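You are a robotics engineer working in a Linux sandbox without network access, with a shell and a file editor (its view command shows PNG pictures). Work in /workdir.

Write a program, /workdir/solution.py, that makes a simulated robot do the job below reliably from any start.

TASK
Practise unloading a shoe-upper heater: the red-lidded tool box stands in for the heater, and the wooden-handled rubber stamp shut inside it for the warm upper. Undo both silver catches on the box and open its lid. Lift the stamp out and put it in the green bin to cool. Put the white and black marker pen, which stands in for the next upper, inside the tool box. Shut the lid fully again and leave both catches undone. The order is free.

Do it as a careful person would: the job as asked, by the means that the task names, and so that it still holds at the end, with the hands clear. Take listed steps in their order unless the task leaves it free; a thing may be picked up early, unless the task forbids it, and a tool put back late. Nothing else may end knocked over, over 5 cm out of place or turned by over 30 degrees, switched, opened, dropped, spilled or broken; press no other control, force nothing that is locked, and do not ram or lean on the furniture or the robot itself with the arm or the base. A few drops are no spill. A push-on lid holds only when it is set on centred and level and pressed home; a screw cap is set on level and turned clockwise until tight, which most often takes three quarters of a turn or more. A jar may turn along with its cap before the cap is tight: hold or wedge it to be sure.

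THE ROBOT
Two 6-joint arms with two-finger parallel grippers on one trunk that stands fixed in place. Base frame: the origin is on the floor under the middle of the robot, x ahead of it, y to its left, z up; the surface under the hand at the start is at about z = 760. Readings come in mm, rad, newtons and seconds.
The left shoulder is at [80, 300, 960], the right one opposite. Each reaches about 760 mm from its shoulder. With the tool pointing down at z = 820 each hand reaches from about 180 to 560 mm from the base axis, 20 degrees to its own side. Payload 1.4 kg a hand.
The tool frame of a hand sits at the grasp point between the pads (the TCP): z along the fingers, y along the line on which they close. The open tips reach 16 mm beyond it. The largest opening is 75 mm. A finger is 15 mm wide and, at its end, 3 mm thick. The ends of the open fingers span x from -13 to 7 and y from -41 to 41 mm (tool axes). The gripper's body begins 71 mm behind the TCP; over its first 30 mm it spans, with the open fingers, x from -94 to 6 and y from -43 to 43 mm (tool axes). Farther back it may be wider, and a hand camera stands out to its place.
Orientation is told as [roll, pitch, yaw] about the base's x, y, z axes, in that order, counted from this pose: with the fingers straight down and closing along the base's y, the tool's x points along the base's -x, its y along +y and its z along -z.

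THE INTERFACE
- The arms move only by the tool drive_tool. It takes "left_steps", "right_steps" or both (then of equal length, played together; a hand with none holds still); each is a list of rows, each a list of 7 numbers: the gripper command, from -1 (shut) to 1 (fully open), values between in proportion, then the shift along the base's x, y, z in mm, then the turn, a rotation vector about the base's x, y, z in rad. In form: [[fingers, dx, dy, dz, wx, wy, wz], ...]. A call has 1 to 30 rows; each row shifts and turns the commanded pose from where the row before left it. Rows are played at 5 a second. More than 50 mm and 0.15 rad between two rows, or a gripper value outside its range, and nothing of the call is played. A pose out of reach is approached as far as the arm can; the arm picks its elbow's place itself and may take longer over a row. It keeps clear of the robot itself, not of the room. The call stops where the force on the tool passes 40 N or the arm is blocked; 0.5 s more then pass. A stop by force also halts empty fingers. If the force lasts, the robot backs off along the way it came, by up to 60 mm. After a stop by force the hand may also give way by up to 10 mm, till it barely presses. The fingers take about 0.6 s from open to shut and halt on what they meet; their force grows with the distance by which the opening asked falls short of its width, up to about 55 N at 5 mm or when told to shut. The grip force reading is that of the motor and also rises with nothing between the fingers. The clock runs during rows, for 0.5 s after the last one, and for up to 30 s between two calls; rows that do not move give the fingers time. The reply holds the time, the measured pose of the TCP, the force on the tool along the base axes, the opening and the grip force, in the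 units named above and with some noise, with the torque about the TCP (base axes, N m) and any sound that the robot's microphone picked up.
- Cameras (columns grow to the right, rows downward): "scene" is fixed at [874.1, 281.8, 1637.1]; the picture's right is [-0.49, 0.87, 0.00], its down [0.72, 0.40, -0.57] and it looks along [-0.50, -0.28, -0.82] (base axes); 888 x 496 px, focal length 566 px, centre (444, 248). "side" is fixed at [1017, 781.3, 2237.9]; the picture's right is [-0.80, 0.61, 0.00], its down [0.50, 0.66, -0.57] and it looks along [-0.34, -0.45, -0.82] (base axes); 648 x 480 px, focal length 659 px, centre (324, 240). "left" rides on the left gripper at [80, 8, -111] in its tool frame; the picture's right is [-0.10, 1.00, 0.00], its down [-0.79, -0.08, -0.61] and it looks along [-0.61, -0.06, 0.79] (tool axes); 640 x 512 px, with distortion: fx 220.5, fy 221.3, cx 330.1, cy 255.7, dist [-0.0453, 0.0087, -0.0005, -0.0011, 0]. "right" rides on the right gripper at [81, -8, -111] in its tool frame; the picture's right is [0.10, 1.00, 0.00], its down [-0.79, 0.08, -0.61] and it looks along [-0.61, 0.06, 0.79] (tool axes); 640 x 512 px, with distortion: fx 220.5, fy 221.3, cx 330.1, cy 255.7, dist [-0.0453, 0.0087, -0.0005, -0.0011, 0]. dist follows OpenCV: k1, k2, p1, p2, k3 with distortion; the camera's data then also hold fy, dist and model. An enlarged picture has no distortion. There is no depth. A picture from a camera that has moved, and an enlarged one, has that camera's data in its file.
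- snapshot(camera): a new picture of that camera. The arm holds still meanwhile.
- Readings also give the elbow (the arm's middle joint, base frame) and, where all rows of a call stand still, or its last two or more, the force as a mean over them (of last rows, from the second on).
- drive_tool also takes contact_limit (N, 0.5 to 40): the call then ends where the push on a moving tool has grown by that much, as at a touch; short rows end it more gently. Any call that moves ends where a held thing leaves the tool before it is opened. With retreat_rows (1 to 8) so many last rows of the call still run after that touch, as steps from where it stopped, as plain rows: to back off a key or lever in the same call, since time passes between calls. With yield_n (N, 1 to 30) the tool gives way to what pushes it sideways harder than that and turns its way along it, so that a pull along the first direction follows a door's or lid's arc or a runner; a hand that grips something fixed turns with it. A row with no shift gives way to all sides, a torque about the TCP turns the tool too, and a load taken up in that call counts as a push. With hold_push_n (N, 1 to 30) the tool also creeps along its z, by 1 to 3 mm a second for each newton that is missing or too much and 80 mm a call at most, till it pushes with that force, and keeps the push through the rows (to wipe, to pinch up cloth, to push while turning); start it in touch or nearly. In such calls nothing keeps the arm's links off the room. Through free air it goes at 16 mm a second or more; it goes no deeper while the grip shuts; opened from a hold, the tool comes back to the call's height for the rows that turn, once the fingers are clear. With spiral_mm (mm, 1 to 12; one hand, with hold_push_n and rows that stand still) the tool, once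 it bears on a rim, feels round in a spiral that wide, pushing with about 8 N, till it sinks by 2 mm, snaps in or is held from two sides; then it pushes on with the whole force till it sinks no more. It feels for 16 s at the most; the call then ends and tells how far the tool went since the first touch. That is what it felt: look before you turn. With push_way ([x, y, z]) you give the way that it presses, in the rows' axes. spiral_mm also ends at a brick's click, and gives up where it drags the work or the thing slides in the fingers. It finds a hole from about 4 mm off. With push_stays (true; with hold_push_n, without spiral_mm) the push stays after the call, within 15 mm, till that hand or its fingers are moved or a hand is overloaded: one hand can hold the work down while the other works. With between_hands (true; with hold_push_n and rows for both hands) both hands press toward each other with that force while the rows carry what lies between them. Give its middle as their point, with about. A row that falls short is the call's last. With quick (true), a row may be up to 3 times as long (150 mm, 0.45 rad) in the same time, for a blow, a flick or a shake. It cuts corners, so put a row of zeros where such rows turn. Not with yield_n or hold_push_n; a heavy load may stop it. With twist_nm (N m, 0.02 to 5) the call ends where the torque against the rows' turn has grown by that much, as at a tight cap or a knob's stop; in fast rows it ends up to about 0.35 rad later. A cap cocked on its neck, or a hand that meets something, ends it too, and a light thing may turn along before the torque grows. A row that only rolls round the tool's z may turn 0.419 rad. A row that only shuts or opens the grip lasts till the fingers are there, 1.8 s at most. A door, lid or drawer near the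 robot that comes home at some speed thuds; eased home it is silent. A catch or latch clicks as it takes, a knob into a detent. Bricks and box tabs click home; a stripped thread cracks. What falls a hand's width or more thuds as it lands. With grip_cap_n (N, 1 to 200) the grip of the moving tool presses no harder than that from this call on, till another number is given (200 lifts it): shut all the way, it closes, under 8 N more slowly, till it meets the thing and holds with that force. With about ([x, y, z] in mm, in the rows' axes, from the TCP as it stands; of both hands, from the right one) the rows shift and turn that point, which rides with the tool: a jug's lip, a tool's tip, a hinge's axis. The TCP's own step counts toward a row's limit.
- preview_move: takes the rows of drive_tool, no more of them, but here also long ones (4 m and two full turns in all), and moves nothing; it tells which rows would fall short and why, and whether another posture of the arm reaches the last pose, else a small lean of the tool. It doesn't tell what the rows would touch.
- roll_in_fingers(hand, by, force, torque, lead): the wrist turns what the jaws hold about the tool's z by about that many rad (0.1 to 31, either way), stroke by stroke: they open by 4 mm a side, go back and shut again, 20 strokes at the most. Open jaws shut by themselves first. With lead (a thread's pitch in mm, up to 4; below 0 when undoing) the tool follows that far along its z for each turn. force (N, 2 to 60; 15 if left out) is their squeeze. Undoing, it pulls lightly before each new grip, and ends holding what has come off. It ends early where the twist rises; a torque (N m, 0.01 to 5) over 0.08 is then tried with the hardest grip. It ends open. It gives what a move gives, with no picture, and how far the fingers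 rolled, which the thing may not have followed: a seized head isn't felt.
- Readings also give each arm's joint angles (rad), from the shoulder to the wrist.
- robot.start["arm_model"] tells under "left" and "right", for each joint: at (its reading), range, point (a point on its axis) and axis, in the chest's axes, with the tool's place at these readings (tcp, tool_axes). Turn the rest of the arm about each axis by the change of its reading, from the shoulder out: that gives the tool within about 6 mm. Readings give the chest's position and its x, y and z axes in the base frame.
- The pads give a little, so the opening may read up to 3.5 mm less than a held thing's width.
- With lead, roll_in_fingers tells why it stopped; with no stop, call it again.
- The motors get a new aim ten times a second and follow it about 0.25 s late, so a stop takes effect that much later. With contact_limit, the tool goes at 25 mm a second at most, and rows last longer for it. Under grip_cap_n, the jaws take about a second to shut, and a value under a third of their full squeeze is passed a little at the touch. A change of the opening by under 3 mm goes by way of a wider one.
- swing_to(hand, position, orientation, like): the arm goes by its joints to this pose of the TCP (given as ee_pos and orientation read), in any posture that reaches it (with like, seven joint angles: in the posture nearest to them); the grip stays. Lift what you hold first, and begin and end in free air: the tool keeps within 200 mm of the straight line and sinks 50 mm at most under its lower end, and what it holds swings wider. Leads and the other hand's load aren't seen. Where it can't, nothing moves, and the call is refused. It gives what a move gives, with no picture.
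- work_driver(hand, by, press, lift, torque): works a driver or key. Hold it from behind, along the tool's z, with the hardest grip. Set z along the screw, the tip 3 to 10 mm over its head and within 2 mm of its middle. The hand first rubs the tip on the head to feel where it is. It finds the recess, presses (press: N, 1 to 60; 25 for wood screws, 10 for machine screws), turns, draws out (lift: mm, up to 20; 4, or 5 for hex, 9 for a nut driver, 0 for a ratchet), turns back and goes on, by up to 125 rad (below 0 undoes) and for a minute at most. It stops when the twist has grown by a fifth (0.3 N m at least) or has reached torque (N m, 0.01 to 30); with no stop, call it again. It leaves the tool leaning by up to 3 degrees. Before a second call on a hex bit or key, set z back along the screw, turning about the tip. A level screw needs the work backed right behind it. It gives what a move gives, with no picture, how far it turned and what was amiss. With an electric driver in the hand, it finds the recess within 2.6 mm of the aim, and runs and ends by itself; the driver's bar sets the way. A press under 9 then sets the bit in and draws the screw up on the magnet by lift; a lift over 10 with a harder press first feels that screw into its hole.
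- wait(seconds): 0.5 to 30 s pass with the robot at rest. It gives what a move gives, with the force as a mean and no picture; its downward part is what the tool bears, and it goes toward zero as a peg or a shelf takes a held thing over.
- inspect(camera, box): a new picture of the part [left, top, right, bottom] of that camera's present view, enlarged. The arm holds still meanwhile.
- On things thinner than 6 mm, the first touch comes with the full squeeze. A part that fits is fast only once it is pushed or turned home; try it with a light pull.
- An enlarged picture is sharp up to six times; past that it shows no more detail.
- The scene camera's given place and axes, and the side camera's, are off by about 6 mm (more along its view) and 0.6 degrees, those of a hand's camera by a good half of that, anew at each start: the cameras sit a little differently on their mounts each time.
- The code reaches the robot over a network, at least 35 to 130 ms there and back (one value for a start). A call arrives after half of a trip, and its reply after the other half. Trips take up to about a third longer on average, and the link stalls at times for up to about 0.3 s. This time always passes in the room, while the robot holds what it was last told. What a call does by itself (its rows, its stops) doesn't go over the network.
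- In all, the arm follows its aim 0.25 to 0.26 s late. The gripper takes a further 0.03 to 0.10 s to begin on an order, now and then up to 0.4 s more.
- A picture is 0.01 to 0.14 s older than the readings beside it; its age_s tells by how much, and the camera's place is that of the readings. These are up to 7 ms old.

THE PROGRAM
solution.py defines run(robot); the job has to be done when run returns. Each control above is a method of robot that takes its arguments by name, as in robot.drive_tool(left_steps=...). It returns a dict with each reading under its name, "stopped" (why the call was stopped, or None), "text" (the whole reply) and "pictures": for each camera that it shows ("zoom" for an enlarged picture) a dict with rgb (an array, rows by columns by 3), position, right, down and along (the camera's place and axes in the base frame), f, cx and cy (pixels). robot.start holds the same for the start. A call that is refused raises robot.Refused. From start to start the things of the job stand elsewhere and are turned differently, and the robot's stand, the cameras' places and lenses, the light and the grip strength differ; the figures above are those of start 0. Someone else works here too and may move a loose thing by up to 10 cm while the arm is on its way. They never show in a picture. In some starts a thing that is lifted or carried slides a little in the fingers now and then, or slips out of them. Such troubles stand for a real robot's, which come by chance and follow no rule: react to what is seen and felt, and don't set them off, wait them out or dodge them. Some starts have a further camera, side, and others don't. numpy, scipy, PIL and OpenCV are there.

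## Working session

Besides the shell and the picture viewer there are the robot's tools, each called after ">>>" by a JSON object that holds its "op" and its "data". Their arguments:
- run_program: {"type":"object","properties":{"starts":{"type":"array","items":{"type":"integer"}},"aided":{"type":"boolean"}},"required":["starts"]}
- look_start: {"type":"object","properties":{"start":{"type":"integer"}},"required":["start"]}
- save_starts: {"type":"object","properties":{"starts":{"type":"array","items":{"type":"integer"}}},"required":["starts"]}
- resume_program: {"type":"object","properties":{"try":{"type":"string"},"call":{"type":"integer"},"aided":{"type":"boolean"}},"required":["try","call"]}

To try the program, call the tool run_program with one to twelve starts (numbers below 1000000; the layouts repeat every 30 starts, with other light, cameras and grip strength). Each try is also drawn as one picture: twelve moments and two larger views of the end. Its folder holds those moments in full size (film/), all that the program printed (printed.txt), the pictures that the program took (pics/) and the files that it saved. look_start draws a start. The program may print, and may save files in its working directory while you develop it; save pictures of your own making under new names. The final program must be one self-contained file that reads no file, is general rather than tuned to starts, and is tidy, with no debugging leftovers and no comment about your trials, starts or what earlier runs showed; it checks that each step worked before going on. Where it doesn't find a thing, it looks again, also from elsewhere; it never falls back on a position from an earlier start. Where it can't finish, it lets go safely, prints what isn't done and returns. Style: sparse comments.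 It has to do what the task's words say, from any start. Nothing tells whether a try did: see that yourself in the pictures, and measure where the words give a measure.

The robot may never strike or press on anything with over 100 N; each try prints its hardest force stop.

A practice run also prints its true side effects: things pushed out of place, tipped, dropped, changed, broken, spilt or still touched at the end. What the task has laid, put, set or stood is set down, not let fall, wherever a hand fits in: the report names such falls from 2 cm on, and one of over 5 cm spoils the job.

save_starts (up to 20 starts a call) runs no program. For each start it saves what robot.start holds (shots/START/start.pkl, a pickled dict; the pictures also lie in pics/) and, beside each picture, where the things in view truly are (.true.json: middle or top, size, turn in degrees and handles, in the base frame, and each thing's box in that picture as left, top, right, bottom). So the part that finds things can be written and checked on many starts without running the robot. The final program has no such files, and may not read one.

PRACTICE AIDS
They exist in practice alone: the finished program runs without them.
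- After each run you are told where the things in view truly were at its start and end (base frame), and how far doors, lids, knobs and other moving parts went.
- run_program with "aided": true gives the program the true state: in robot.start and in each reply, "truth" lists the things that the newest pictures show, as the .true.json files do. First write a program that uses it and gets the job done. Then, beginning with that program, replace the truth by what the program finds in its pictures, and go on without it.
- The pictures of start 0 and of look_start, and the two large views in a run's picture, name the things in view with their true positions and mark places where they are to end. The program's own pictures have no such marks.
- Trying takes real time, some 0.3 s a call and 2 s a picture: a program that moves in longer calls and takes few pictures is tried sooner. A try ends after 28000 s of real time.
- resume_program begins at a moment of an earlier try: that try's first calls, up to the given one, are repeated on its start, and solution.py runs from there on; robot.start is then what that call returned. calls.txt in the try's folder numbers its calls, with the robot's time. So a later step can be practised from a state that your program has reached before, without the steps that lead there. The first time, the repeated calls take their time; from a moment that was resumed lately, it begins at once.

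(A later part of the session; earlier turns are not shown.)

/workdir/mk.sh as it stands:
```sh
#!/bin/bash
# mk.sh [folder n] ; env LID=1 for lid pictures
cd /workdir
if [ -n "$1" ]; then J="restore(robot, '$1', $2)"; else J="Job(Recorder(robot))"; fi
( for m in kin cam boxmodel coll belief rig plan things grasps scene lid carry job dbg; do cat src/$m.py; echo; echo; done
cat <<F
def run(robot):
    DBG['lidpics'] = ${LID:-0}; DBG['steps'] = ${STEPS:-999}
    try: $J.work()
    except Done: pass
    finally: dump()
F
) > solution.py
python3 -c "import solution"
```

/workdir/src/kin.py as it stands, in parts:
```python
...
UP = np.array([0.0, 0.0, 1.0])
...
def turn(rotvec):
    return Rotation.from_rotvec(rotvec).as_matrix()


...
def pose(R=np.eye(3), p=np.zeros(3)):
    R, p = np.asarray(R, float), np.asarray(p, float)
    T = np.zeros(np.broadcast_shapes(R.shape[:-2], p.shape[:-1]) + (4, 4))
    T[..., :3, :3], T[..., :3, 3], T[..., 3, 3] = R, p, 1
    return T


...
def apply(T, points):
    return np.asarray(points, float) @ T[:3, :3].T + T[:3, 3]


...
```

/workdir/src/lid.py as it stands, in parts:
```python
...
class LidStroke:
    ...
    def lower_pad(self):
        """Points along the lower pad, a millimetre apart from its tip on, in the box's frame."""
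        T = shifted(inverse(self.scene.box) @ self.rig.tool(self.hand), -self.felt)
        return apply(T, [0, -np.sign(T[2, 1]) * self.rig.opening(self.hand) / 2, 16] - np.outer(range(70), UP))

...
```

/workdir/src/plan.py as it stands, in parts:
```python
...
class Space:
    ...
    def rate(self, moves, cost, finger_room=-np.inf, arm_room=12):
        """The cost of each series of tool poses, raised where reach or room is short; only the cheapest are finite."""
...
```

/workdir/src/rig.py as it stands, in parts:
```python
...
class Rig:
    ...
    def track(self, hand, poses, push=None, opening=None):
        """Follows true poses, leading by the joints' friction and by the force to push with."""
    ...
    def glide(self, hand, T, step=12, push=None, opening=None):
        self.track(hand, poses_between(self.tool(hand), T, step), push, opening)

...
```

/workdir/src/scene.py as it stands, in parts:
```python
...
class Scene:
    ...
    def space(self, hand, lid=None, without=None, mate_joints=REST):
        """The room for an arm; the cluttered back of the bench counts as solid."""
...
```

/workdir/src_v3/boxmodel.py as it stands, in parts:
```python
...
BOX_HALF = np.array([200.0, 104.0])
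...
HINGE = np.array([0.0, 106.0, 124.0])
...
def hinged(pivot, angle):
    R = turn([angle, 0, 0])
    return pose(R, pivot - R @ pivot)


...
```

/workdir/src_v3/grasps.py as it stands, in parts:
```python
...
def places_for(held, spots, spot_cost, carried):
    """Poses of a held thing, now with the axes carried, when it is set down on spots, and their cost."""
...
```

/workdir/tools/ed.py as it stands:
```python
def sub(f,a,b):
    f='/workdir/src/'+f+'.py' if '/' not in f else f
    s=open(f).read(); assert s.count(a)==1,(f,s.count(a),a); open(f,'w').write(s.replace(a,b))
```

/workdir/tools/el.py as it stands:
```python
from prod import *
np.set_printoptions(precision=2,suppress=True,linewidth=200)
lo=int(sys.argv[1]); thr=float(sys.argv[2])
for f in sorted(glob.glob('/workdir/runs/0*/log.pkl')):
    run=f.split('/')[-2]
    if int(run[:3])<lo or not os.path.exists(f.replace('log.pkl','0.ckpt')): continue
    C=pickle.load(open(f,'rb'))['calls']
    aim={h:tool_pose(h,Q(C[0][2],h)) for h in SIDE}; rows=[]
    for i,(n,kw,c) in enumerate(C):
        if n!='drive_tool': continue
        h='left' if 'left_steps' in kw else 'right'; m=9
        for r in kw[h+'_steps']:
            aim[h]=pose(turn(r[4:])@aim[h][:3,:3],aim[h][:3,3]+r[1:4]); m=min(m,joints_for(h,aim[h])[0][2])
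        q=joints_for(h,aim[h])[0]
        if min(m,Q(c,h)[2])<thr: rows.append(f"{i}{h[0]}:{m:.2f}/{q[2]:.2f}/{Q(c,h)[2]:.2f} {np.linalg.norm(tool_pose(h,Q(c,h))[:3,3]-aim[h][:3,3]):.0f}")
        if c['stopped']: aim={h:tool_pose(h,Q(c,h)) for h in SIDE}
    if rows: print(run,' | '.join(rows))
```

>>> {"op": "run_program", "data": {"starts": [24,54,39,6,34,27], "aided": true}}

```text
start 24: the program ran to its end; ended at 431 s after 271 calls; force stops 0; side effects: none; picture: runs/041_start24/film.png
truly, at the start (base frame, mm): left tool box catch middle [574.0, 150.0, 880.0], turned to 0.1 degrees (shut 0.0, open 80.0); right tool box catch middle [416.0, -9.0, 880.0], turned to 0.1 degrees (shut 0.0, open 80.0); tool box lid middle [575.0, -9.0, 927.0], turned to -0.0 degrees (shut 0.0, open 105.0); counting bin middle [297.0, -164.0, 795.0], turned 33.0 degrees; marker pen middle [544.0, -308.0, 769.0], turned 13.0 degrees; tool box middle [575.0, -9.0, 821.0], turned -135.0 degrees; ink pad middle [438.0, -438.0, 768.0], turned -135.0 degrees; paper packing slip middle [161.0, -281.0, 760.0], its own corners [[173.0, -191.0, 761.0], [72.0, -299.0, 760.0], [148.0, -371.0, 760.0], [249.0, -262.0, 761.0]], 100% lying open; battery fan speed dial middle [582.0, -540.0, 807.0], turned to 0.0 degrees (shut 0.0, open 120.0); battery fan vanes middle [579.0, -568.0, 1025.0], turned to 0.0 degrees (shut 0.0, open 180.0); battery fan middle [576.0, -609.0, 959.0], turned 175.0 degrees; reject bin middle [732.0, -484.0, 805.0], turned -135.0 degrees; small washer middle [788.0, -373.0, 765.0], turned -113.0 degrees; small washer middle [816.0, -382.0, 766.0], turned -84.0 degrees
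truly, at the end (base frame, mm): left tool box catch middle [561.0, 161.0, 854.0], turned to 80.0 degrees (shut 0.0, open 80.0); right tool box catch middle [403.0, 3.0, 854.0], turned to 80.0 degrees (shut 0.0, open 80.0); tool box lid middle [571.0, -7.0, 927.0], turned to -0.0 degrees (shut 0.0, open 105.0); rubber stamp middle [298.0, -164.0, 803.0], turned -127.0 degrees; counting bin middle [297.0, -164.0, 795.0], turned 33.0 degrees; tool box middle [570.0, -7.0, 821.0], turned -135.0 degrees; battery fan vanes middle [579.0, -568.0, 1025.0], turned to 0.0 degrees (shut 0.0, open 180.0); ink pad middle [438.0, -438.0, 768.0], turned -135.0 degrees; paper packing slip middle [161.0, -281.0, 760.0], its own corners [[173.0, -191.0, 761.0], [72.0, -299.0, 760.0], [148.0, -371.0, 760.0], [249.0, -262.0, 761.0]], 100% lying open; battery fan middle [576.0, -609.0, 959.0], turned 175.0 degrees; battery fan speed dial middle [582.0, -540.0, 807.0], turned to 0.0 degrees (shut 0.0, open 120.0)
truly, parts that move: left tool box catch turns from 0 (shut) to 80 (open) degrees: 0.1 at the start, 0.1 to 80 on the way, 80 at the end; right tool box catch turns from 0 (shut) to 80 (open) degrees: 0.1 at the start, 0 to 80 on the way, 80 at the end; tool box lid turns from 0 (shut) to 105 (open) degrees: -0 at the start, -0 to 105 on the way, -0 at the end; battery fan speed dial turns from 0 (shut) to 120 (open) degrees: 0 at the start, 0 to 0 on the way, 0 at the end; battery fan vanes turns from 0 (shut) to 180 (open) degrees: 0 at the start, 0 to 0 on the way, 0 at the end

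start 54: the program ran to its end; ended at 477 s after 293 calls; force stops 0; side effects: none; picture: runs/041_start54/film.png
truly, at the start (base frame, mm): left tool box catch middle [574.0, 150.0, 880.0], turned to 0.1 degrees (shut 0.0, open 80.0); right tool box catch middle [416.0, -9.0, 880.0], turned to 0.1 degrees (shut 0.0, open 80.0); tool box lid middle [575.0, -9.0, 927.0], turned to -0.0 degrees (shut 0.0, open 105.0); counting bin middle [297.0, -164.0, 795.0], turned 33.0 degrees; marker pen middle [544.0, -308.0, 769.0], turned 13.0 degrees; tool box middle [575.0, -9.0, 821.0], turned -135.0 degrees; ink pad middle [438.0, -438.0, 768.0], turned -135.0 degrees; paper packing slip middle [161.0, -281.0, 760.0], its own corners [[173.0, -191.0, 761.0], [72.0, -299.0, 760.0], [148.0, -371.0, 760.0], [249.0, -262.0, 761.0]], 100% lying open; battery fan speed dial middle [582.0, -540.0, 807.0], turned to 0.0 degrees (shut 0.0, open 120.0); battery fan vanes middle [579.0, -568.0, 1025.0], turned to 0.0 degrees (shut 0.0, open 180.0); battery fan middle [576.0, -609.0, 959.0], turned 175.0 degrees; reject bin middle [732.0, -484.0, 805.0], turned -135.0 degrees; small washer middle [778.0, -344.0, 765.0], turned -106.0 degrees; rusty small nut middle [728.0, -509.0, 769.0], turned -90.0 degrees; small washer middle [791.0, -324.0, 766.0], turned -81.0 degrees; small washer middle [788.0, -373.0, 765.0], turned -113.0 degrees
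truly, at the end (base frame, mm): left tool box catch middle [572.0, 155.0, 854.0], turned to 80.0 degrees (shut 0.0, open 80.0); right tool box catch middle [412.0, -2.0, 854.0], turned to 80.0 degrees (shut 0.0, open 80.0); tool box lid middle [580.0, -14.0, 927.0], turned to -0.0 degrees (shut 0.0, open 105.0); rubber stamp middle [295.0, -165.0, 803.0], turned -64.0 degrees; counting bin middle [297.0, -164.0, 795.0], turned 33.0 degrees; tool box middle [579.0, -13.0, 821.0], turned -136.0 degrees; battery fan vanes middle [579.0, -568.0, 1025.0], turned to 0.0 degrees (shut 0.0, open 180.0); ink pad middle [438.0, -438.0, 768.0], turned -135.0 degrees; paper packing slip middle [161.0, -281.0, 760.0], its own corners [[173.0, -191.0, 761.0], [72.0, -299.0, 760.0], [148.0, -371.0, 760.0], [249.0, -262.0, 761.0]], 100% lying open; battery fan middle [576.0, -609.0, 959.0], turned 175.0 degrees; battery fan speed dial middle [582.0, -540.0, 807.0], turned to 0.0 degrees (shut 0.0, open 120.0)
truly, parts that move: left tool box catch turns from 0 (shut) to 80 (open) degrees: 0.1 at the start, 0 to 80 on the way, 80 at the end; right tool box catch turns from 0 (shut) to 80 (open) degrees: 0.1 at the start, 0.1 to 80 on the way, 80 at the end; tool box lid turns from 0 (shut) to 105 (open) degrees: -0 at the start, -0 to 105 on the way, -0 at the end; battery fan speed dial turns from 0 (shut) to 120 (open) degrees: 0 at the start, 0 to 0 on the way, 0 at the end; battery fan vanes turns from 0 (shut) to 180 (open) degrees: 0 at the start, 0 to 0 on the way, 0 at the end
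A step failed: the finger doesn't get past the lid's lip.

start 39: the program ran to its end; ended at 433 s after 246 calls; force stops 0; side effects: none; picture: runs/041_start39/film.png
truly, at the start (base frame, mm): left tool box catch middle [574.0, 220.0, 880.0], turned to 0.1 degrees (shut 0.0, open 80.0); right tool box catch middle [416.0, 62.0, 880.0], turned to 0.1 degrees (shut 0.0, open 80.0); tool box lid middle [575.0, 62.0, 927.0], turned to -0.0 degrees (shut 0.0, open 105.0); rubber stamp middle [541.0, 25.0, 803.0], turned -135.0 degrees; counting bin middle [306.0, -118.0, 795.0], turned -68.0 degrees; marker pen middle [404.0, -231.0, 769.0], turned -129.0 degrees; tool box middle [575.0, 62.0, 821.0], turned -135.0 degrees; ink pad middle [438.0, -368.0, 768.0], turned -135.0 degrees; battery fan speed dial middle [582.0, -469.0, 807.0], turned to 0.0 degrees (shut 0.0, open 120.0); paper packing slip middle [161.0, -210.0, 760.0], its own corners [[173.0, -120.0, 761.0], [72.0, -228.0, 760.0], [148.0, -300.0, 760.0], [249.0, -192.0, 761.0]], 100% lying open; battery fan middle [576.0, -539.0, 959.0], turned 175.0 degrees; battery fan vanes middle [579.0, -497.0, 1025.0], turned to 0.0 degrees (shut 0.0, open 180.0); reject bin middle [732.0, -414.0, 805.0], turned -135.0 degrees; rusty small nut middle [728.0, -438.0, 769.0], turned -90.0 degrees; small washer middle [778.0, -273.0, 765.0], turned -106.0 degrees; small washer middle [788.0, -302.0, 765.0], turned -113.0 degrees
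truly, at the end (base frame, mm): left tool box catch middle [566.0, 232.0, 854.0], turned to 80.0 degrees (shut 0.0, open 80.0); right tool box catch middle [404.0, 76.0, 854.0], turned to 80.0 degrees (shut 0.0, open 80.0); tool box lid middle [572.0, 64.0, 927.0], turned to -0.0 degrees (shut 0.0, open 105.0); rubber stamp middle [306.0, -118.0, 803.0], turned -155.0 degrees; counting bin middle [306.0, -118.0, 795.0], turned -68.0 degrees; tool box middle [572.0, 64.0, 821.0], turned -136.0 degrees; battery fan vanes middle [579.0, -497.0, 1025.0], turned to 0.0 degrees (shut 0.0, open 180.0); ink pad middle [438.0, -368.0, 768.0], turned -135.0 degrees; battery fan middle [576.0, -539.0, 959.0], turned 175.0 degrees; battery fan speed dial middle [582.0, -469.0, 807.0], turned to 0.0 degrees (shut 0.0, open 120.0); paper packing slip middle [161.0, -210.0, 760.0], its own corners [[173.0, -120.0, 761.0], [72.0, -228.0, 760.0], [148.0, -300.0, 760.0], [249.0, -192.0, 761.0]], 100% lying open
truly, parts that move: left tool box catch turns from 0 (shut) to 80 (open) degrees: 0.1 at the start, 0 to 80 on the way, 80 at the end; right tool box catch turns from 0 (shut) to 80 (open) degrees: 0.1 at the start, 0 to 80 on the way, 80 at the end; tool box lid turns from 0 (shut) to 105 (open) degrees: -0 at the start, -0 to 105 on the way, -0 at the end; battery fan speed dial turns from 0 (shut) to 120 (open) degrees: 0 at the start, 0 to 0 on the way, 0 at the end; battery fan vanes turns from 0 (shut) to 180 (open) degrees: 0 at the start, 0 to 0 on the way, 0 at the end

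start 6: the program ran to its end; ended at 447 s after 261 calls; force stops 0; side effects: none; picture: runs/041_start6/film.png
truly, at the start (base frame, mm): left tool box catch middle [539.0, 256.0, 880.0], turned to 0.1 degrees (shut 0.0, open 80.0); right tool box catch middle [381.0, 97.0, 880.0], turned to 0.1 degrees (shut 0.0, open 80.0); tool box lid middle [539.0, 97.0, 927.0], turned to -0.0 degrees (shut 0.0, open 105.0); counting bin middle [312.0, -93.0, 795.0], turned -149.0 degrees; marker pen middle [292.0, -224.0, 769.0], turned -54.0 degrees; tool box middle [539.0, 97.0, 821.0], turned -135.0 degrees; ink pad middle [403.0, -332.0, 768.0], turned -135.0 degrees; battery fan speed dial middle [547.0, -433.0, 807.0], turned to 0.0 degrees (shut 0.0, open 120.0); battery fan middle [541.0, -503.0, 959.0], turned 175.0 degrees; battery fan vanes middle [544.0, -462.0, 1025.0], turned to 0.0 degrees (shut 0.0, open 180.0); paper packing slip middle [125.0, -175.0, 760.0], its own corners [[137.0, -85.0, 761.0], [36.0, -193.0, 760.0], [113.0, -265.0, 760.0], [214.0, -156.0, 761.0]], 100% lying open; reject bin middle [697.0, -378.0, 805.0], turned -135.0 degrees; rusty small nut middle [693.0, -403.0, 769.0], turned -90.0 degrees; small washer middle [743.0, -238.0, 765.0], turned -106.0 degrees; small washer middle [753.0, -267.0, 765.0], turned -113.0 degrees; small washer middle [772.0, -256.0, 766.0], turned -105.0 degrees
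truly, at the end (base frame, mm): left tool box catch middle [516.0, 277.0, 854.0], turned to 80.0 degrees (shut 0.0, open 80.0); right tool box catch middle [355.0, 121.0, 854.0], turned to 80.0 degrees (shut 0.0, open 80.0); tool box lid middle [523.0, 109.0, 927.0], turned to -0.0 degrees (shut 0.0, open 105.0); rubber stamp middle [308.0, -92.0, 803.0], turned -144.0 degrees; counting bin middle [312.0, -93.0, 795.0], turned -149.0 degrees; tool box middle [523.0, 109.0, 821.0], turned -136.0 degrees; battery fan vanes middle [544.0, -462.0, 1025.0], turned to 0.0 degrees (shut 0.0, open 180.0); ink pad middle [403.0, -332.0, 768.0], turned -135.0 degrees; battery fan middle [541.0, -503.0, 959.0], turned 175.0 degrees; battery fan speed dial middle [547.0, -433.0, 807.0], turned to 0.0 degrees (shut 0.0, open 120.0); paper packing slip middle [125.0, -175.0, 760.0], its own corners [[137.0, -85.0, 761.0], [36.0, -193.0, 760.0], [113.0, -265.0, 760.0], [214.0, -156.0, 761.0]], 100% lying open
truly, parts that move: left tool box catch turns from 0 (shut) to 80 (open) degrees: 0.1 at the start, 0 to 80 on the way, 80 at the end; right tool box catch turns from 0 (shut) to 80 (open) degrees: 0.1 at the start, -0 to 80 on the way, 80 at the end; tool box lid turns from 0 (shut) to 105 (open) degrees: -0 at the start, -0 to 105 on the way, -0 at the end; battery fan speed dial turns from 0 (shut) to 120 (open) degrees: 0 at the start, 0 to 0 on the way, 0 at the end; battery fan vanes turns from 0 (shut) to 180 (open) degrees: 0 at the start, 0 to 0 on the way, 0 at the end

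start 34: the program ran to its end; ended at 403 s after 251 calls; force stops 0; side effects: none; picture: runs/041_start34/film.png
truly, at the start (base frame, mm): left tool box catch middle [500.0, 212.0, 880.0], turned to 0.1 degrees (shut 0.0, open 80.0); right tool box catch middle [500.0, -12.0, 880.0], turned to 0.1 degrees (shut 0.0, open 80.0); tool box lid middle [613.0, 100.0, 927.0], turned to -0.0 degrees (shut 0.0, open 105.0); counting bin middle [514.0, -222.0, 795.0], turned -16.0 degrees; marker pen middle [717.0, -194.0, 769.0], turned 87.0 degrees; tool box middle [612.0, 100.0, 821.0], turned -90.0 degrees; paper packing slip middle [512.0, -385.0, 760.0], its own corners [[457.0, -313.0, 761.0], [462.0, -461.0, 760.0], [567.0, -457.0, 760.0], [562.0, -309.0, 761.0]], 100% lying open; washer middle [771.0, 462.0, 774.0], turned 63.0 degrees; ink pad middle [820.0, -300.0, 768.0], turned -90.0 degrees; washer middle [721.0, 554.0, 770.0], turned 23.0 degrees; washer middle [705.0, 581.0, 771.0], turned 153.0 degrees; washer middle [775.0, 486.0, 772.0], turned 100.0 degrees; washer middle [732.0, 561.0, 768.0], turned 17.0 degrees; washer middle [723.0, 579.0, 765.0], turned 152.0 degrees; washer middle [770.0, 516.0, 772.0], turned -175.0 degrees; washer middle [753.0, 547.0, 771.0], turned -28.0 degrees
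truly, at the end (base frame, mm): left tool box catch middle [482.0, 213.0, 854.0], turned to 80.0 degrees (shut 0.0, open 80.0); right tool box catch middle [482.0, -11.0, 854.0], turned to 80.0 degrees (shut 0.0, open 80.0); tool box lid middle [608.0, 101.0, 927.0], turned to -0.0 degrees (shut 0.0, open 105.0); rubber stamp middle [513.0, -220.0, 803.0], turned -57.0 degrees; counting bin middle [514.0, -222.0, 795.0], turned -16.0 degrees; tool box middle [608.0, 101.0, 821.0], turned -90.0 degrees; paper packing slip middle [512.0, -385.0, 760.0], its own corners [[457.0, -313.0, 761.0], [462.0, -461.0, 760.0], [567.0, -457.0, 760.0], [562.0, -309.0, 761.0]], 100% lying open
truly, parts that move: left tool box catch turns from 0 (shut) to 80 (open) degrees: 0.1 at the start, -0 to 80 on the way, 80 at the end; right tool box catch turns from 0 (shut) to 80 (open) degrees: 0.1 at the start, -0 to 80 on the way, 80 at the end; tool box lid turns from 0 (shut) to 105 (open) degrees: -0 at the start, -0 to 105 on the way, -0 at the end; battery fan vanes turns from 0 (shut) to 180 (open) degrees: 0 at the start, 0 to 0 on the way, 0 at the end; battery fan speed dial turns from 0 (shut) to 120 (open) degrees: 0 at the start, 0 to 0 on the way, 0 at the end

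start 27: the program ran to its end; ended at 612 s after 364 calls; force stops 0; side effects: none; picture: runs/041_start27/film.png
truly, at the start (base frame, mm): left tool box catch middle [450.0, 162.0, 880.0], turned to 0.1 degrees (shut 0.0, open 80.0); right tool box catch middle [450.0, -62.0, 880.0], turned to 0.1 degrees (shut 0.0, open 80.0); tool box lid middle [563.0, 50.0, 927.0], turned to -0.0 degrees (shut 0.0, open 105.0); counting bin middle [486.0, -267.0, 795.0], turned -129.0 degrees; marker pen middle [735.0, -92.0, 769.0], turned -125.0 degrees; tool box middle [562.0, 50.0, 821.0], turned -90.0 degrees; paper packing slip middle [462.0, -435.0, 760.0], its own corners [[407.0, -363.0, 761.0], [412.0, -511.0, 760.0], [517.0, -507.0, 760.0], [512.0, -359.0, 761.0]], 100% lying open; ink pad middle [770.0, -350.0, 768.0], turned -90.0 degrees; washer middle [633.0, 464.0, 772.0], turned -119.0 degrees; washer middle [667.0, 449.0, 770.0], turned -127.0 degrees; washer middle [659.0, 472.0, 772.0], turned 106.0 degrees; washer middle [644.0, 508.0, 770.0], turned -50.0 degrees; washer middle [691.0, 417.0, 771.0], turned 115.0 degrees; washer middle [671.0, 504.0, 770.0], turned 23.0 degrees; washer middle [655.0, 531.0, 771.0], turned 153.0 degrees; washer middle [698.0, 444.0, 768.0], turned -146.0 degrees
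truly, at the end (base frame, mm): left tool box catch middle [428.0, 172.0, 854.0], turned to 80.0 degrees (shut 0.0, open 80.0); right tool box catch middle [431.0, -52.0, 854.0], turned to 80.0 degrees (shut 0.0, open 80.0); tool box lid middle [555.0, 62.0, 927.0], turned to -0.0 degrees (shut 0.0, open 105.0); rubber stamp middle [479.0, -265.0, 803.0], turned -114.0 degrees; counting bin middle [484.0, -266.0, 795.0], turned -130.0 degrees; tool box middle [555.0, 62.0, 821.0], turned -89.0 degrees; paper packing slip middle [462.0, -435.0, 760.0], its own corners [[407.0, -363.0, 761.0], [412.0, -511.0, 760.0], [517.0, -507.0, 760.0], [512.0, -359.0, 761.0]], 100% lying open
truly, parts that move: left tool box catch turns from 0 (shut) to 80 (open) degrees: 0.1 at the start, 0 to 80 on the way, 80 at the end; right tool box catch turns from 0 (shut) to 80 (open) degrees: 0.1 at the start, 0 to 80 on the way, 80 at the end; tool box lid turns from 0 (shut) to 105 (open) degrees: -0 at the start, -0 to 105 on the way, -0 at the end; battery fan vanes turns from 0 (shut) to 180 (open) degrees: 0 at the start, 0 to 0 on the way, 0 at the end; battery fan speed dial turns from 0 (shut) to 120 (open) degrees: 0 at the start, 0 to 0 on the way, 0 at the end
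A step failed: the hand doesn't get over the marker pen.
```

```bash
cd /workdir/tools && python3 lf.py 41 | cut -c1-200; python3 el.py 41 0.64 | cut -c1-700; cd ..; ./nn 41.27 0 400 | grep -v "match\|green bin\|@\|fit" | cut -c1-170 | head -90
```

```text
41.24  -105.1 114 t72 a-0.0 b 0 | -103.1 115 t72 a-0.0 b 1 | -101.3 127 t73 a 0.4 b 2 | -101.4 137 t72 a 3.6 b 2 |  -96.7 164 t82 a10.7 b 2 |  -90.1 188 t89 a17.6 b 2 D 14
41.27  -104.7 114 t72 a-0.0 b 0 | -103.7 113 t72 a-0.0 b 0 | -102.7 124 t72 a-0.0 b 1 | -101.9 137 t72 a 3.4 b 1 |  -97.8 162 t82 a10.6 b 1 |  -90.7 189 t89 a18.3 b 1 D 16
41.34  -106.0 115 t72 a-0.0 b 0 | -103.5 115 t72 a-0.0 b 1 | -102.2 121 t72 a-0.0 b 1 | -101.9 137 t72 a 2.5 b 1 |  -99.5 157 t81 a 8.5 b 1 |  -91.1 186 t89 a16.9 b 1 D 15
41.39  -105.8 113 t72 a-0.0 b 0 | -103.9 113 t72 a-0.0 b 1 | -102.6 126 t73 a 0.4 b 1 | -102.4 139 t73 a 4.2 b 1 |  -98.7 163 t82 a10.7 b 1 |  -89.4 191 t90 a19.1 b 1 D 15
41.54  -104.8 114 t72 a-0.0 b 0 | -101.2 115 t72 a-0.0 b 1 | -100.8 119 t72 a-0.0 b 2 | -101.2 134 t72 a 2.5 b 2 |  -99.6 155 t81 a 7.9 b 2 |  -89.8 192 t90 a17.7 b 4 D 2
41.54  -105.0 114 t72 a-0.0 b 0 | -102.5 114 t72 a-0.0 b 0 | -102.3 121 t72 a-0.0 b 1 | -102.3 133 t71 a 2.4 b 1 |  -98.0 161 t82 a 9.9 b 1 |  -89.6 191 t90 a18.3 b 1 D 13
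41.6   -106.1 112 t72 a-0.0 b 0 | -102.8 113 t72 a-0.0 b 0 | -102.6 122 t72 a-0.0 b 1 | -102.0 136 t72 a 3.5 b 1 |  -98.4 158 t81 a 9.7 b 1 |  -88.9 190 t89 a18.6 b 1 D 14
041_start27 57r:0.61/0.61/0.57 7 | 58r:0.63/0.63/0.63 19 | 59r:0.63/0.63/0.61 17
041_start34 127r:0.62/0.62/0.62 7 | 128r:0.63/0.63/0.65 4 | 129r:0.61/0.61/0.59 8 | 130r:0.64/0.64/0.64 9 | 131r:0.62/0.62/0.63 11 | 132r:0.62/0.62/0.63 7 | 161r:0.62/0.62/0.64 8 | 162r:0.63/0.63/0.64 22 | 163r:0.63/0.63/0.62 20
0 == checkpoint
26 survey marker pen [133.9 172.3 9] up 1.0 err [7.7 12.7 0] yaw -0
26 == checkpoint
26 slide left -20 -30 15 180
31 come_to_box 9 True
36 handle 22.2 [-0.4 0.1 2.6]
37 slid 22.2 [1.5 -20.3 2.6] [0.1 12.2 -0.4]
45 read_lid [0.88, 0.04]
45 place_box [3, 3, 0.012] box [560.9 133.3] -90.8 true [555 128.8] -91.0 [0.1, 0.1, -0.0]
45 == checkpoint
45 grasp right 34994 [-29.7 0 45.3] z [-5.4 5.1 -6.6] y [-3.9 -8.6 -3.4]
50 again marker pen [207.8 190 9] up 1.0 err [13.3 15 0] yaw -0
50 grasp right 38088 [-36.8 0 52.4] z [-5.4 5.1 -6.6] y [-3.9 -8.6 -3.4]
55 again marker pen [208.3 192.1 9] up 1.0 err [15.4 14.4 0] yaw -0
55 grasp right 38088 [-36.8 0 52.4] z [-5.4 5.1 -6.6] y [-3.9 -8.6 -3.4]
58 down [-2.7 -1.5 4.1]
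59 gripped 16.9 [-4.5 -2.7 2]
60 == checkpoint
60 place [315 135 9] z [-2.8 6.5 -7.1] y [-9.2 -4 -0]
64 place [315 135 9] z [-2.8 6.5 -7.1] y [-9.2 -3.9 -0]
68 place [315 135 9] z [-2.8 6.5 -7.1] y [-9.2 -3.9 -0]
71 set down [-1.6 0.3 -1] [6.9 0.2 15.1]
78 again marker pen [310.4 140.1 9] up 1.0 err [20.1 9 -1] yaw 0
78 == checkpoint
78 == checkpoint
78 == checkpoint
78 slide left 0 -20 20 180
84 come_to_box 29 True
89 settle 4 1.4
92 handle 22.3 [2 -0.1 -2.2]
93 slid 22.3 [1.9 21.5 -3.3] [0 -5.9 -0.6]
101 read_lid [0.89, 0.04]
101 place_box [3, 3, 0.012] box [571.3 63] -90.2 true [565 59] -90.0 [0.0, 0.0, -0.0]
106 come_to_box 8 True
106 catch 112.0 2.01 box [571.3 62.5] -90.1 true [565 59] -90.0 [0.0, 0.0, -0.0] 3.72
116 snap 6.5 [111.7 -145.3 124.7]
124 catch 112.0 0.88 box [571.3 62.3] -90.1 true [565 59] -90.0 [0.0, 76.0, -0.0] 0.91
130 come_to_box 7 True
130 catch -112.0 2.43 box [571.4 62.4] -90.1 true [565 59] -90.0 [0.0, 76.0, -0.0] 3.15
139 snap 8 [-114.9 -154.5 111.8]
147 catch -112.0 0.86 box [571.7 62.1] -90.2 true [566 59] -90.0 [80.0, 76.3, -0.0] 1.04
148 stroke left [0 90 0 0 80]
153 come_to_box 7 True
180 read_lid [0.0, 0.98]
180 place_box [3, 3, 0.012] box [566.5 63.3] -89.3 true [560 59.2] -89.0 [80.0, 80.0, 105.0]
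180 == checkpoint
184 seek stamp [49.3 0.1 43] up 1.0 err [7.2 4.1 0] yaw -1
184 == checkpoint
184 grasp right 7286 [-9.9 -6.8 22.6] z [-2.2 2.6 -9.4] y [-1.3 9.5 3]
189 again stamp [50 -0.4 43] up 1.0 err [6.7 3.6 0] yaw 0
189 grasp right 7286 [-9.9 -6.8 22.6] z [-2.2 2.6 -9.4] y [-1.3 9.5 3]
194 again stamp [50.5 -1.7 43] up 1.0 err [5.6 3.1 0] yaw 0
194 grasp right 7286 [-9.9 -6.8 22.6] z [-2.2 2.6 -9.4] y [-1.3 9.5 3]
199 down [0.2 0.6 -1.6]
200 gripped 29.1 [1.8 1.4 -1.4]
201 == checkpoint
201 place [321.9 -76.2 43] z [-1 3.3 -9.4] y [2.4 9.2 3]
205 place [324.9 -81.3 43] z [-1 3.3 -9.4] y [2.4 9.2 3]
209 place [327 -79.9 43] z [-1 3.3 -9.4] y [2.4 9.2 3]
214 set down [-3.9 -0.1 -4.1] [2.6 0 7.6]
221 again stamp [326 -85.8 43] up 1.0 err [5.6 1.7 0] yaw 1
221 == checkpoint
221 == checkpoint
221 == checkpoint
221 grasp right 1020 [-0 -0 12.5] z [-1.1 7 -7] y [-9.9 -0.3 1.2]
225 again marker pen [246 125.1 9] up 1.0 err [17.5 7.1 -1] yaw 0
225 grasp right 1020 [-0 -0 12.5] z [-1.1 7 -7] y [-9.9 -0.3 1.2]
230 again marker pen [246.2 127 9] up 1.0 err [19.4 7 -1] yaw 3
230 grasp right 31692 [-16.9 0 26.4] z [-4.7 4.5 -7.6] y [-5.8 -8.1 -1.2]
234 again marker pen [250.8 122.3 9] up 1.0 err [14.7 2.3 -1] yaw -2
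234 grasp right 1020 [-0 -0 12.5] z [-0.8 7.1 -7] y [-9.9 0.1 1.2]
238 again marker pen [250.1 118.3 9] up 1.0 err [10.7 3 -1] yaw 0
238 grasp right 16504 [15.6 -0 -1.3] z [-1.9 7 -6.9] y [-9.7 -0.3 2.4]
243 again marker pen [251.6 125.2 9] up 1.0 err [17.6 1.6 -1] yaw 0
243 grasp right 34588 [-36.4 0 31.2] z [-2.6 4.2 -8.7] y [-8.5 -5.3 0]
247 again marker pen [247.6 123.9 9] up 1.0 err [16.3 5.6 -1] yaw -0
247 grasp right 1020 [-0 -0 12.5] z [-1 7.1 -7] y [-9.9 -0.2 1.2]
251 again marker pen [247.6 123.9 9] up 1.0 err [16.3 5.6 -1] yaw 2
251 TROUBLE the hand doesn't get over the marker pen
251 == checkpoint
252 grasp right 34588 [-36.4 0 31.2] z [-2.8 4.2 -8.7] y [-8.3 -5.5 0]
256 again marker pen [249 122.3 9] up 1.0 err [14.9 4.2 -1] yaw -0
256 grasp right 1020 [-0 -0 12.5] z [-1 7.1 -7] y [-9.9 -0.2 1.2]
260 again marker pen [251.7 113.4 9] up 1.0 err [6.1 1.4 -1] yaw -0
260 grasp right 16504 [15.6 -0 -1.3] z [-1.8 7 -6.9] y [-9.7 -0.2 2.4]
265 again marker pen [252.5 118.9 9] up 1.0 err [11.7 0.7 -1] yaw 2
265 grasp right 34588 [-36.4 0 31.2] z [-2.8 4.2 -8.7] y [-8.3 -5.5 0]
269 again marker pen [252 119.4 9] up 1.0 err [12.2 1.2 -1] yaw -0
269 grasp right 1020 [-0 -0 12.5] z [-1 7.1 -7] y [-9.9 -0.2 1.2]
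273 again marker pen [251.3 114.4 9] up 1.0 err [7.2 1.9 -1] yaw -0
```

```bash
cd /workdir/tools && sed -n 1,50p ../src/boxmodel.py; python3 - <<'E'
from ed import sub
sub('lid','[72, 90, 92, 100, 100, 92]','[62, 90, 92, 100, 100, 92]')
sub('carry','places_for(held, apply(scene.box, np.c_[x, y, 0 * x]), np.hypot','places_for(held, apply(scene.home, np.c_[x, y, 0 * x]), np.hypot')
sub('carry','''    roomy = space.rate(moves, cost, 1, 8)
''','''    roomy = np.minimum(space.rate(moves, cost, 1, 8), space.rate(moves, np.where(away < 0.7, cost + 1, np.inf), -1, 3))
''')
E
cd ..; STEPS=4 ./mk.sh; ./nn 41.54 0 130 | grep "checkp"
```

```text
# The tool box's frame: on the bench under its middle, x to its right, y to its hinge.
TABLE_Z = 760.0
BOX_HALF = np.array([200.0, 104.0])
RIM_Z, LID_TOP = 123.3, 180.0
HINGE = np.array([0.0, 106.0, 124.0])
LID_OPEN = np.radians(105)
HANDLE = np.array([0.0, 0.0, 193.0])
CATCH_X = (-112.0, 112.0)
CATCH_PIVOT = np.array([0.0, -106.0, 99.0])
LID_EDGE, BODY_EDGE, PAD_EDGE, HAND_EDGE = range(4)
EDGE_WEIGHT = np.array([1.0, 0.4, 1.0, 1.0])


def hinged(pivot, angle):
    R = turn([angle, 0, 0])
    return pose(R, pivot - R @ pivot)


def lid_pose(angle):
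    return hinged(HINGE, -angle)


def rounded_outline(half, radius, counts, z):
    arcs = []
    for k, corner in enumerate([(1, 1), (-1, 1), (-1, -1), (1, -1)]):
        a = (k + np.linspace(0, 1, 6)) * np.pi / 2
        arcs.append(np.c_[np.cos(a), np.sin(a)] * radius + (np.asarray(half) - radius) * corner)
    ring = np.vstack([np.vstack([arcs[k], np.linspace(arcs[k][-1], arcs[(k + 1) % 4][0], counts[k % 2])[1:-1]])
                      for k in range(4)])
    return np.c_[ring, np.full(len(ring), z)]


def shell(profile):
    return np.array([rounded_outline(BOX_HALF - inset, max(15.4 - inset, 2), (40, 20), z) for inset, z in profile])


LID_SHELL = shell([(2.3 * t, RIM_Z + t * (LID_TOP - 14 - RIM_Z)) for t in np.arange(6) / 6]
                  + [(16.3 - 14 * np.cos(a), LID_TOP - 14 + 14 * np.sin(a)) for a in np.linspace(0, np.pi / 2, 6)])
BODY_SHELL = shell([(8.1 * (1 - t), RIM_Z * t - 1) for t in np.linspace(0, 1, 13)])
LID_PADS = [rounded_outline([41.1, 65.5], 8, (7, 11), 178.9) + [x, 0, 0] for x in (-139.8, 139.8)]


def outline_of(mesh, eye, underside):
    """Segments along which the visible side of a shell ends."""
    ahead = np.roll(mesh, -1, 1)
    normal = np.cross(ahead[:-1] - mesh[:-1], mesh[1:] - mesh[:-1])
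    seen = (normal * (eye - mesh[:-1])).sum(-1) > 0
    n = mesh.shape[1]
    capped = np.vstack([np.full(n, underside and eye[2] < mesh[0, 0, 2]), seen, np.full(n, eye[2] > mesh[-1, 0, 2])])
    i, j = np.nonzero(capped[1:] != capped[:-1])
0 == checkpoint
26 == checkpoint
26 == checkpoint
26 == checkpoint
104 == checkpoint
```

```bash
cd /workdir/tools && python3 - <<'E'
from ed import sub
sub('lid','[62, 90, 92, 100, 100, 92]','[72, 90, 92, 100, 100, 92]')
sub('lid','''        rig.track(hand, [self.pose(0, 0, shift=[0, -1, z]) for z in (-3, 0)], inward + np.outer([1.5, 3], UP))
        for angle in (4, 10, 20):
''','''        rig.track(hand, [self.pose(0, 0, tilt=62, shift=[0, -1, z]) for z in (-6, -4, -2)], inward + np.outer([0, 1.5, 3], UP))
        for angle, tilt in ((4, 63), (10, 80), (20, 90)):
''')
sub('lid','rig.glide(hand, self.pose(angle, -1), 10, push)','rig.glide(hand, self.pose(angle, -1, tilt=tilt), 10, push)')
sub('boxmodel','CATCH_PIVOT = np.array([0.0, -106.0, 99.0])\n','')
sub('boxmodel','''def hinged(pivot, angle):
    R = turn([angle, 0, 0])
    return pose(R, pivot - R @ pivot)


def lid_pose(angle):
    return hinged(HINGE, -angle)
''','''def lid_pose(angle):
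    R = turn([-angle, 0, 0])
    return pose(R, HINGE - R @ HINGE)
''')
E
grep -n "hinged\|CATCH_PIVOT" ../src/*.py; cd ..; STEPS=1 ./mk.sh 041_start54 104
```

```text
(no output)
```

>>> {"op": "resume_program", "data": {"try": "041_start54", "call": 104, "aided": true}}

```text
start 54: the program ran to its end; ended at 217 s after 44 calls; force stops 0; side effects: none; picture: runs/042_start54/film.png
truly, at the start (base frame, mm): left tool box catch middle [574.0, 150.0, 880.0], turned to 0.1 degrees (shut 0.0, open 80.0); right tool box catch middle [416.0, -9.0, 880.0], turned to 0.1 degrees (shut 0.0, open 80.0); tool box lid middle [575.0, -9.0, 927.0], turned to -0.0 degrees (shut 0.0, open 105.0); counting bin middle [297.0, -164.0, 795.0], turned 33.0 degrees; marker pen middle [544.0, -308.0, 769.0], turned 13.0 degrees; tool box middle [575.0, -9.0, 821.0], turned -135.0 degrees; ink pad middle [438.0, -438.0, 768.0], turned -135.0 degrees; paper packing slip middle [161.0, -281.0, 760.0], its own corners [[173.0, -191.0, 761.0], [72.0, -299.0, 760.0], [148.0, -371.0, 760.0], [249.0, -262.0, 761.0]], 100% lying open; battery fan speed dial middle [582.0, -540.0, 807.0], turned to 0.0 degrees (shut 0.0, open 120.0); battery fan vanes middle [579.0, -568.0, 1025.0], turned to 0.0 degrees (shut 0.0, open 180.0); battery fan middle [576.0, -609.0, 959.0], turned 175.0 degrees; reject bin middle [732.0, -484.0, 805.0], turned -135.0 degrees; small washer middle [778.0, -344.0, 765.0], turned -106.0 degrees; rusty small nut middle [728.0, -509.0, 769.0], turned -90.0 degrees; small washer middle [791.0, -324.0, 766.0], turned -81.0 degrees; small washer middle [788.0, -373.0, 765.0], turned -113.0 degrees
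truly, at the end (base frame, mm): left tool box catch middle [579.0, 151.0, 854.0], turned to 80.0 degrees (shut 0.0, open 80.0); right tool box catch middle [418.0, -4.0, 854.0], turned to 80.0 degrees (shut 0.0, open 80.0); tool box lid middle [708.0, -144.0, 978.0], turned to 105.0 degrees (shut 0.0, open 105.0); rubber stamp middle [551.0, -53.0, 803.0], turned -136.0 degrees; counting bin middle [297.0, -164.0, 795.0], turned 33.0 degrees; marker pen middle [544.0, -308.0, 769.0], turned 13.0 degrees; tool box middle [585.0, -16.0, 821.0], turned -136.0 degrees; battery fan vanes middle [579.0, -568.0, 1025.0], turned to 0.0 degrees (shut 0.0, open 180.0); ink pad middle [438.0, -438.0, 768.0], turned -135.0 degrees; paper packing slip middle [161.0, -281.0, 760.0], its own corners [[173.0, -191.0, 761.0], [72.0, -299.0, 760.0], [148.0, -371.0, 760.0], [249.0, -262.0, 761.0]], 100% lying open; battery fan middle [576.0, -609.0, 959.0], turned 175.0 degrees; battery fan speed dial middle [582.0, -540.0, 807.0], turned to 0.0 degrees (shut 0.0, open 120.0)
truly, parts that move: left tool box catch turns from 0 (shut) to 80 (open) degrees: 0.1 at the start, 0 to 80 on the way, 80 at the end; right tool box catch turns from 0 (shut) to 80 (open) degrees: 0.1 at the start, 0.1 to 80 on the way, 80 at the end; tool box lid turns from 0 (shut) to 105 (open) degrees: -0 at the start, -0 to 105 on the way, 105 at the end; battery fan speed dial turns from 0 (shut) to 120 (open) degrees: 0 at the start, 0 to 0 on the way, 0 at the end; battery fan vanes turns from 0 (shut) to 180 (open) degrees: 0 at the start, 0 to 0 on the way, 0 at the end
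```

```bash
cd /workdir/tools && python3 lf.py 42 | cut -c1-200; cd ..; ./nn 42 | grep "@" | cut -c1-150
```

```text
42.54  -104.1 113 t72 a-0.0 b 0 | -101.8 114 t72 a-0.0 b 1 |  -98.5 122 t62 a-0.0 b 4 |  -97.9 138 t64 a 4.4 b 4 |  -95.2 162 t80 a10.5 b 4 |  -88.5 189 t89 a17.9 b 4 D 15
128 @ ('lift', 4) tip [-0.4 -98.4 140.6] depth 1 a 4.7 lag [-15.5 -40.9] 74.9 
129 @ ('lift', 10) tip [2.9 -95.3 162.6] depth 1 a 10.8 lag [-5.3 -26.2] 74.9 
130 @ ('lift', 20) tip [3 -88.5 188.9] depth 1 a 18.4 lag [-2.8 -25.9] 74.9 
131 @ ('carry', 32, 14) tip [1.8 -54.4 232.3] depth 15 a 31.6 lag [-3.1 -32.1] 74.9 
132 @ ('carry', 44, (20)) tip [0.6 -21.7 267.3] depth 22 a 43.6 lag [-2.8 -19.8] 58.2 
133 @ ('carry', 54, (24)) tip [0.5 9.3 292.8] depth 27 a 53.3 lag [-1.4 -20.6] 40.4 
134 @ ('carry', 62, (29)) tip [-0.5 37.3 309.6] depth 34 a 60.4 lag [-1.9 -16.7] 24.0 
135 @ pinch tip [-0.4 37.7 309.8] depth 34 a 60.5 lag [-1 -20.5] 15.9 
136 @ ('swing', 72, (34.0)) tip [0.2 75.2 327.9] depth 26 a 74.2 lag [-2.5 0.3] 8.8 
137 @ ('swing', 80, (34.0)) tip [0.4 104.6 335.6] depth 16 a 85.3 lag [-1.8 8.2] 9.0 
138 @ ('swing', 84.0, (32.8)) tip [-0.2 117.2 335.1] depth 19 a 87.9 lag [-1.6 6.9] 8.9 
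139 @ ('swing', 88, (31.6)) tip [-0.9 131 335.4] depth 20 a 91.4 lag [-0.7 7.6] 8.8 
```

```bash
cd /workdir/tools && python3 - <<'E'
from ed import sub
sub('lid','''shift=[0, 1.5, -9])], inward)
        self.felt[1] = np.clip(self.lower_pad()[0, 1] + BOX_HALF[1], -3, 6)
        rig.track(hand, [self.pose(0, 0, tilt=62, shift=[0, -1, z]) for z in (-6, -4, -2)], inward + np.outer([0, 1.5, 3], UP))
''','''shift=[0, 0, -9])], inward)
        rig.track(hand, [self.pose(0, 0, tilt=62, shift=[0, -1, z]) for z in (-6, -4, -2)],
                  inward + np.outer([0, 1.5, 3], UP))
        self.felt[1] = np.clip(self.lower_pad()[0, 1] + BOX_HALF[1] - 1, -3, 6)
''')
E
cd ..; ./mk.sh
```

```text
(no output)
```

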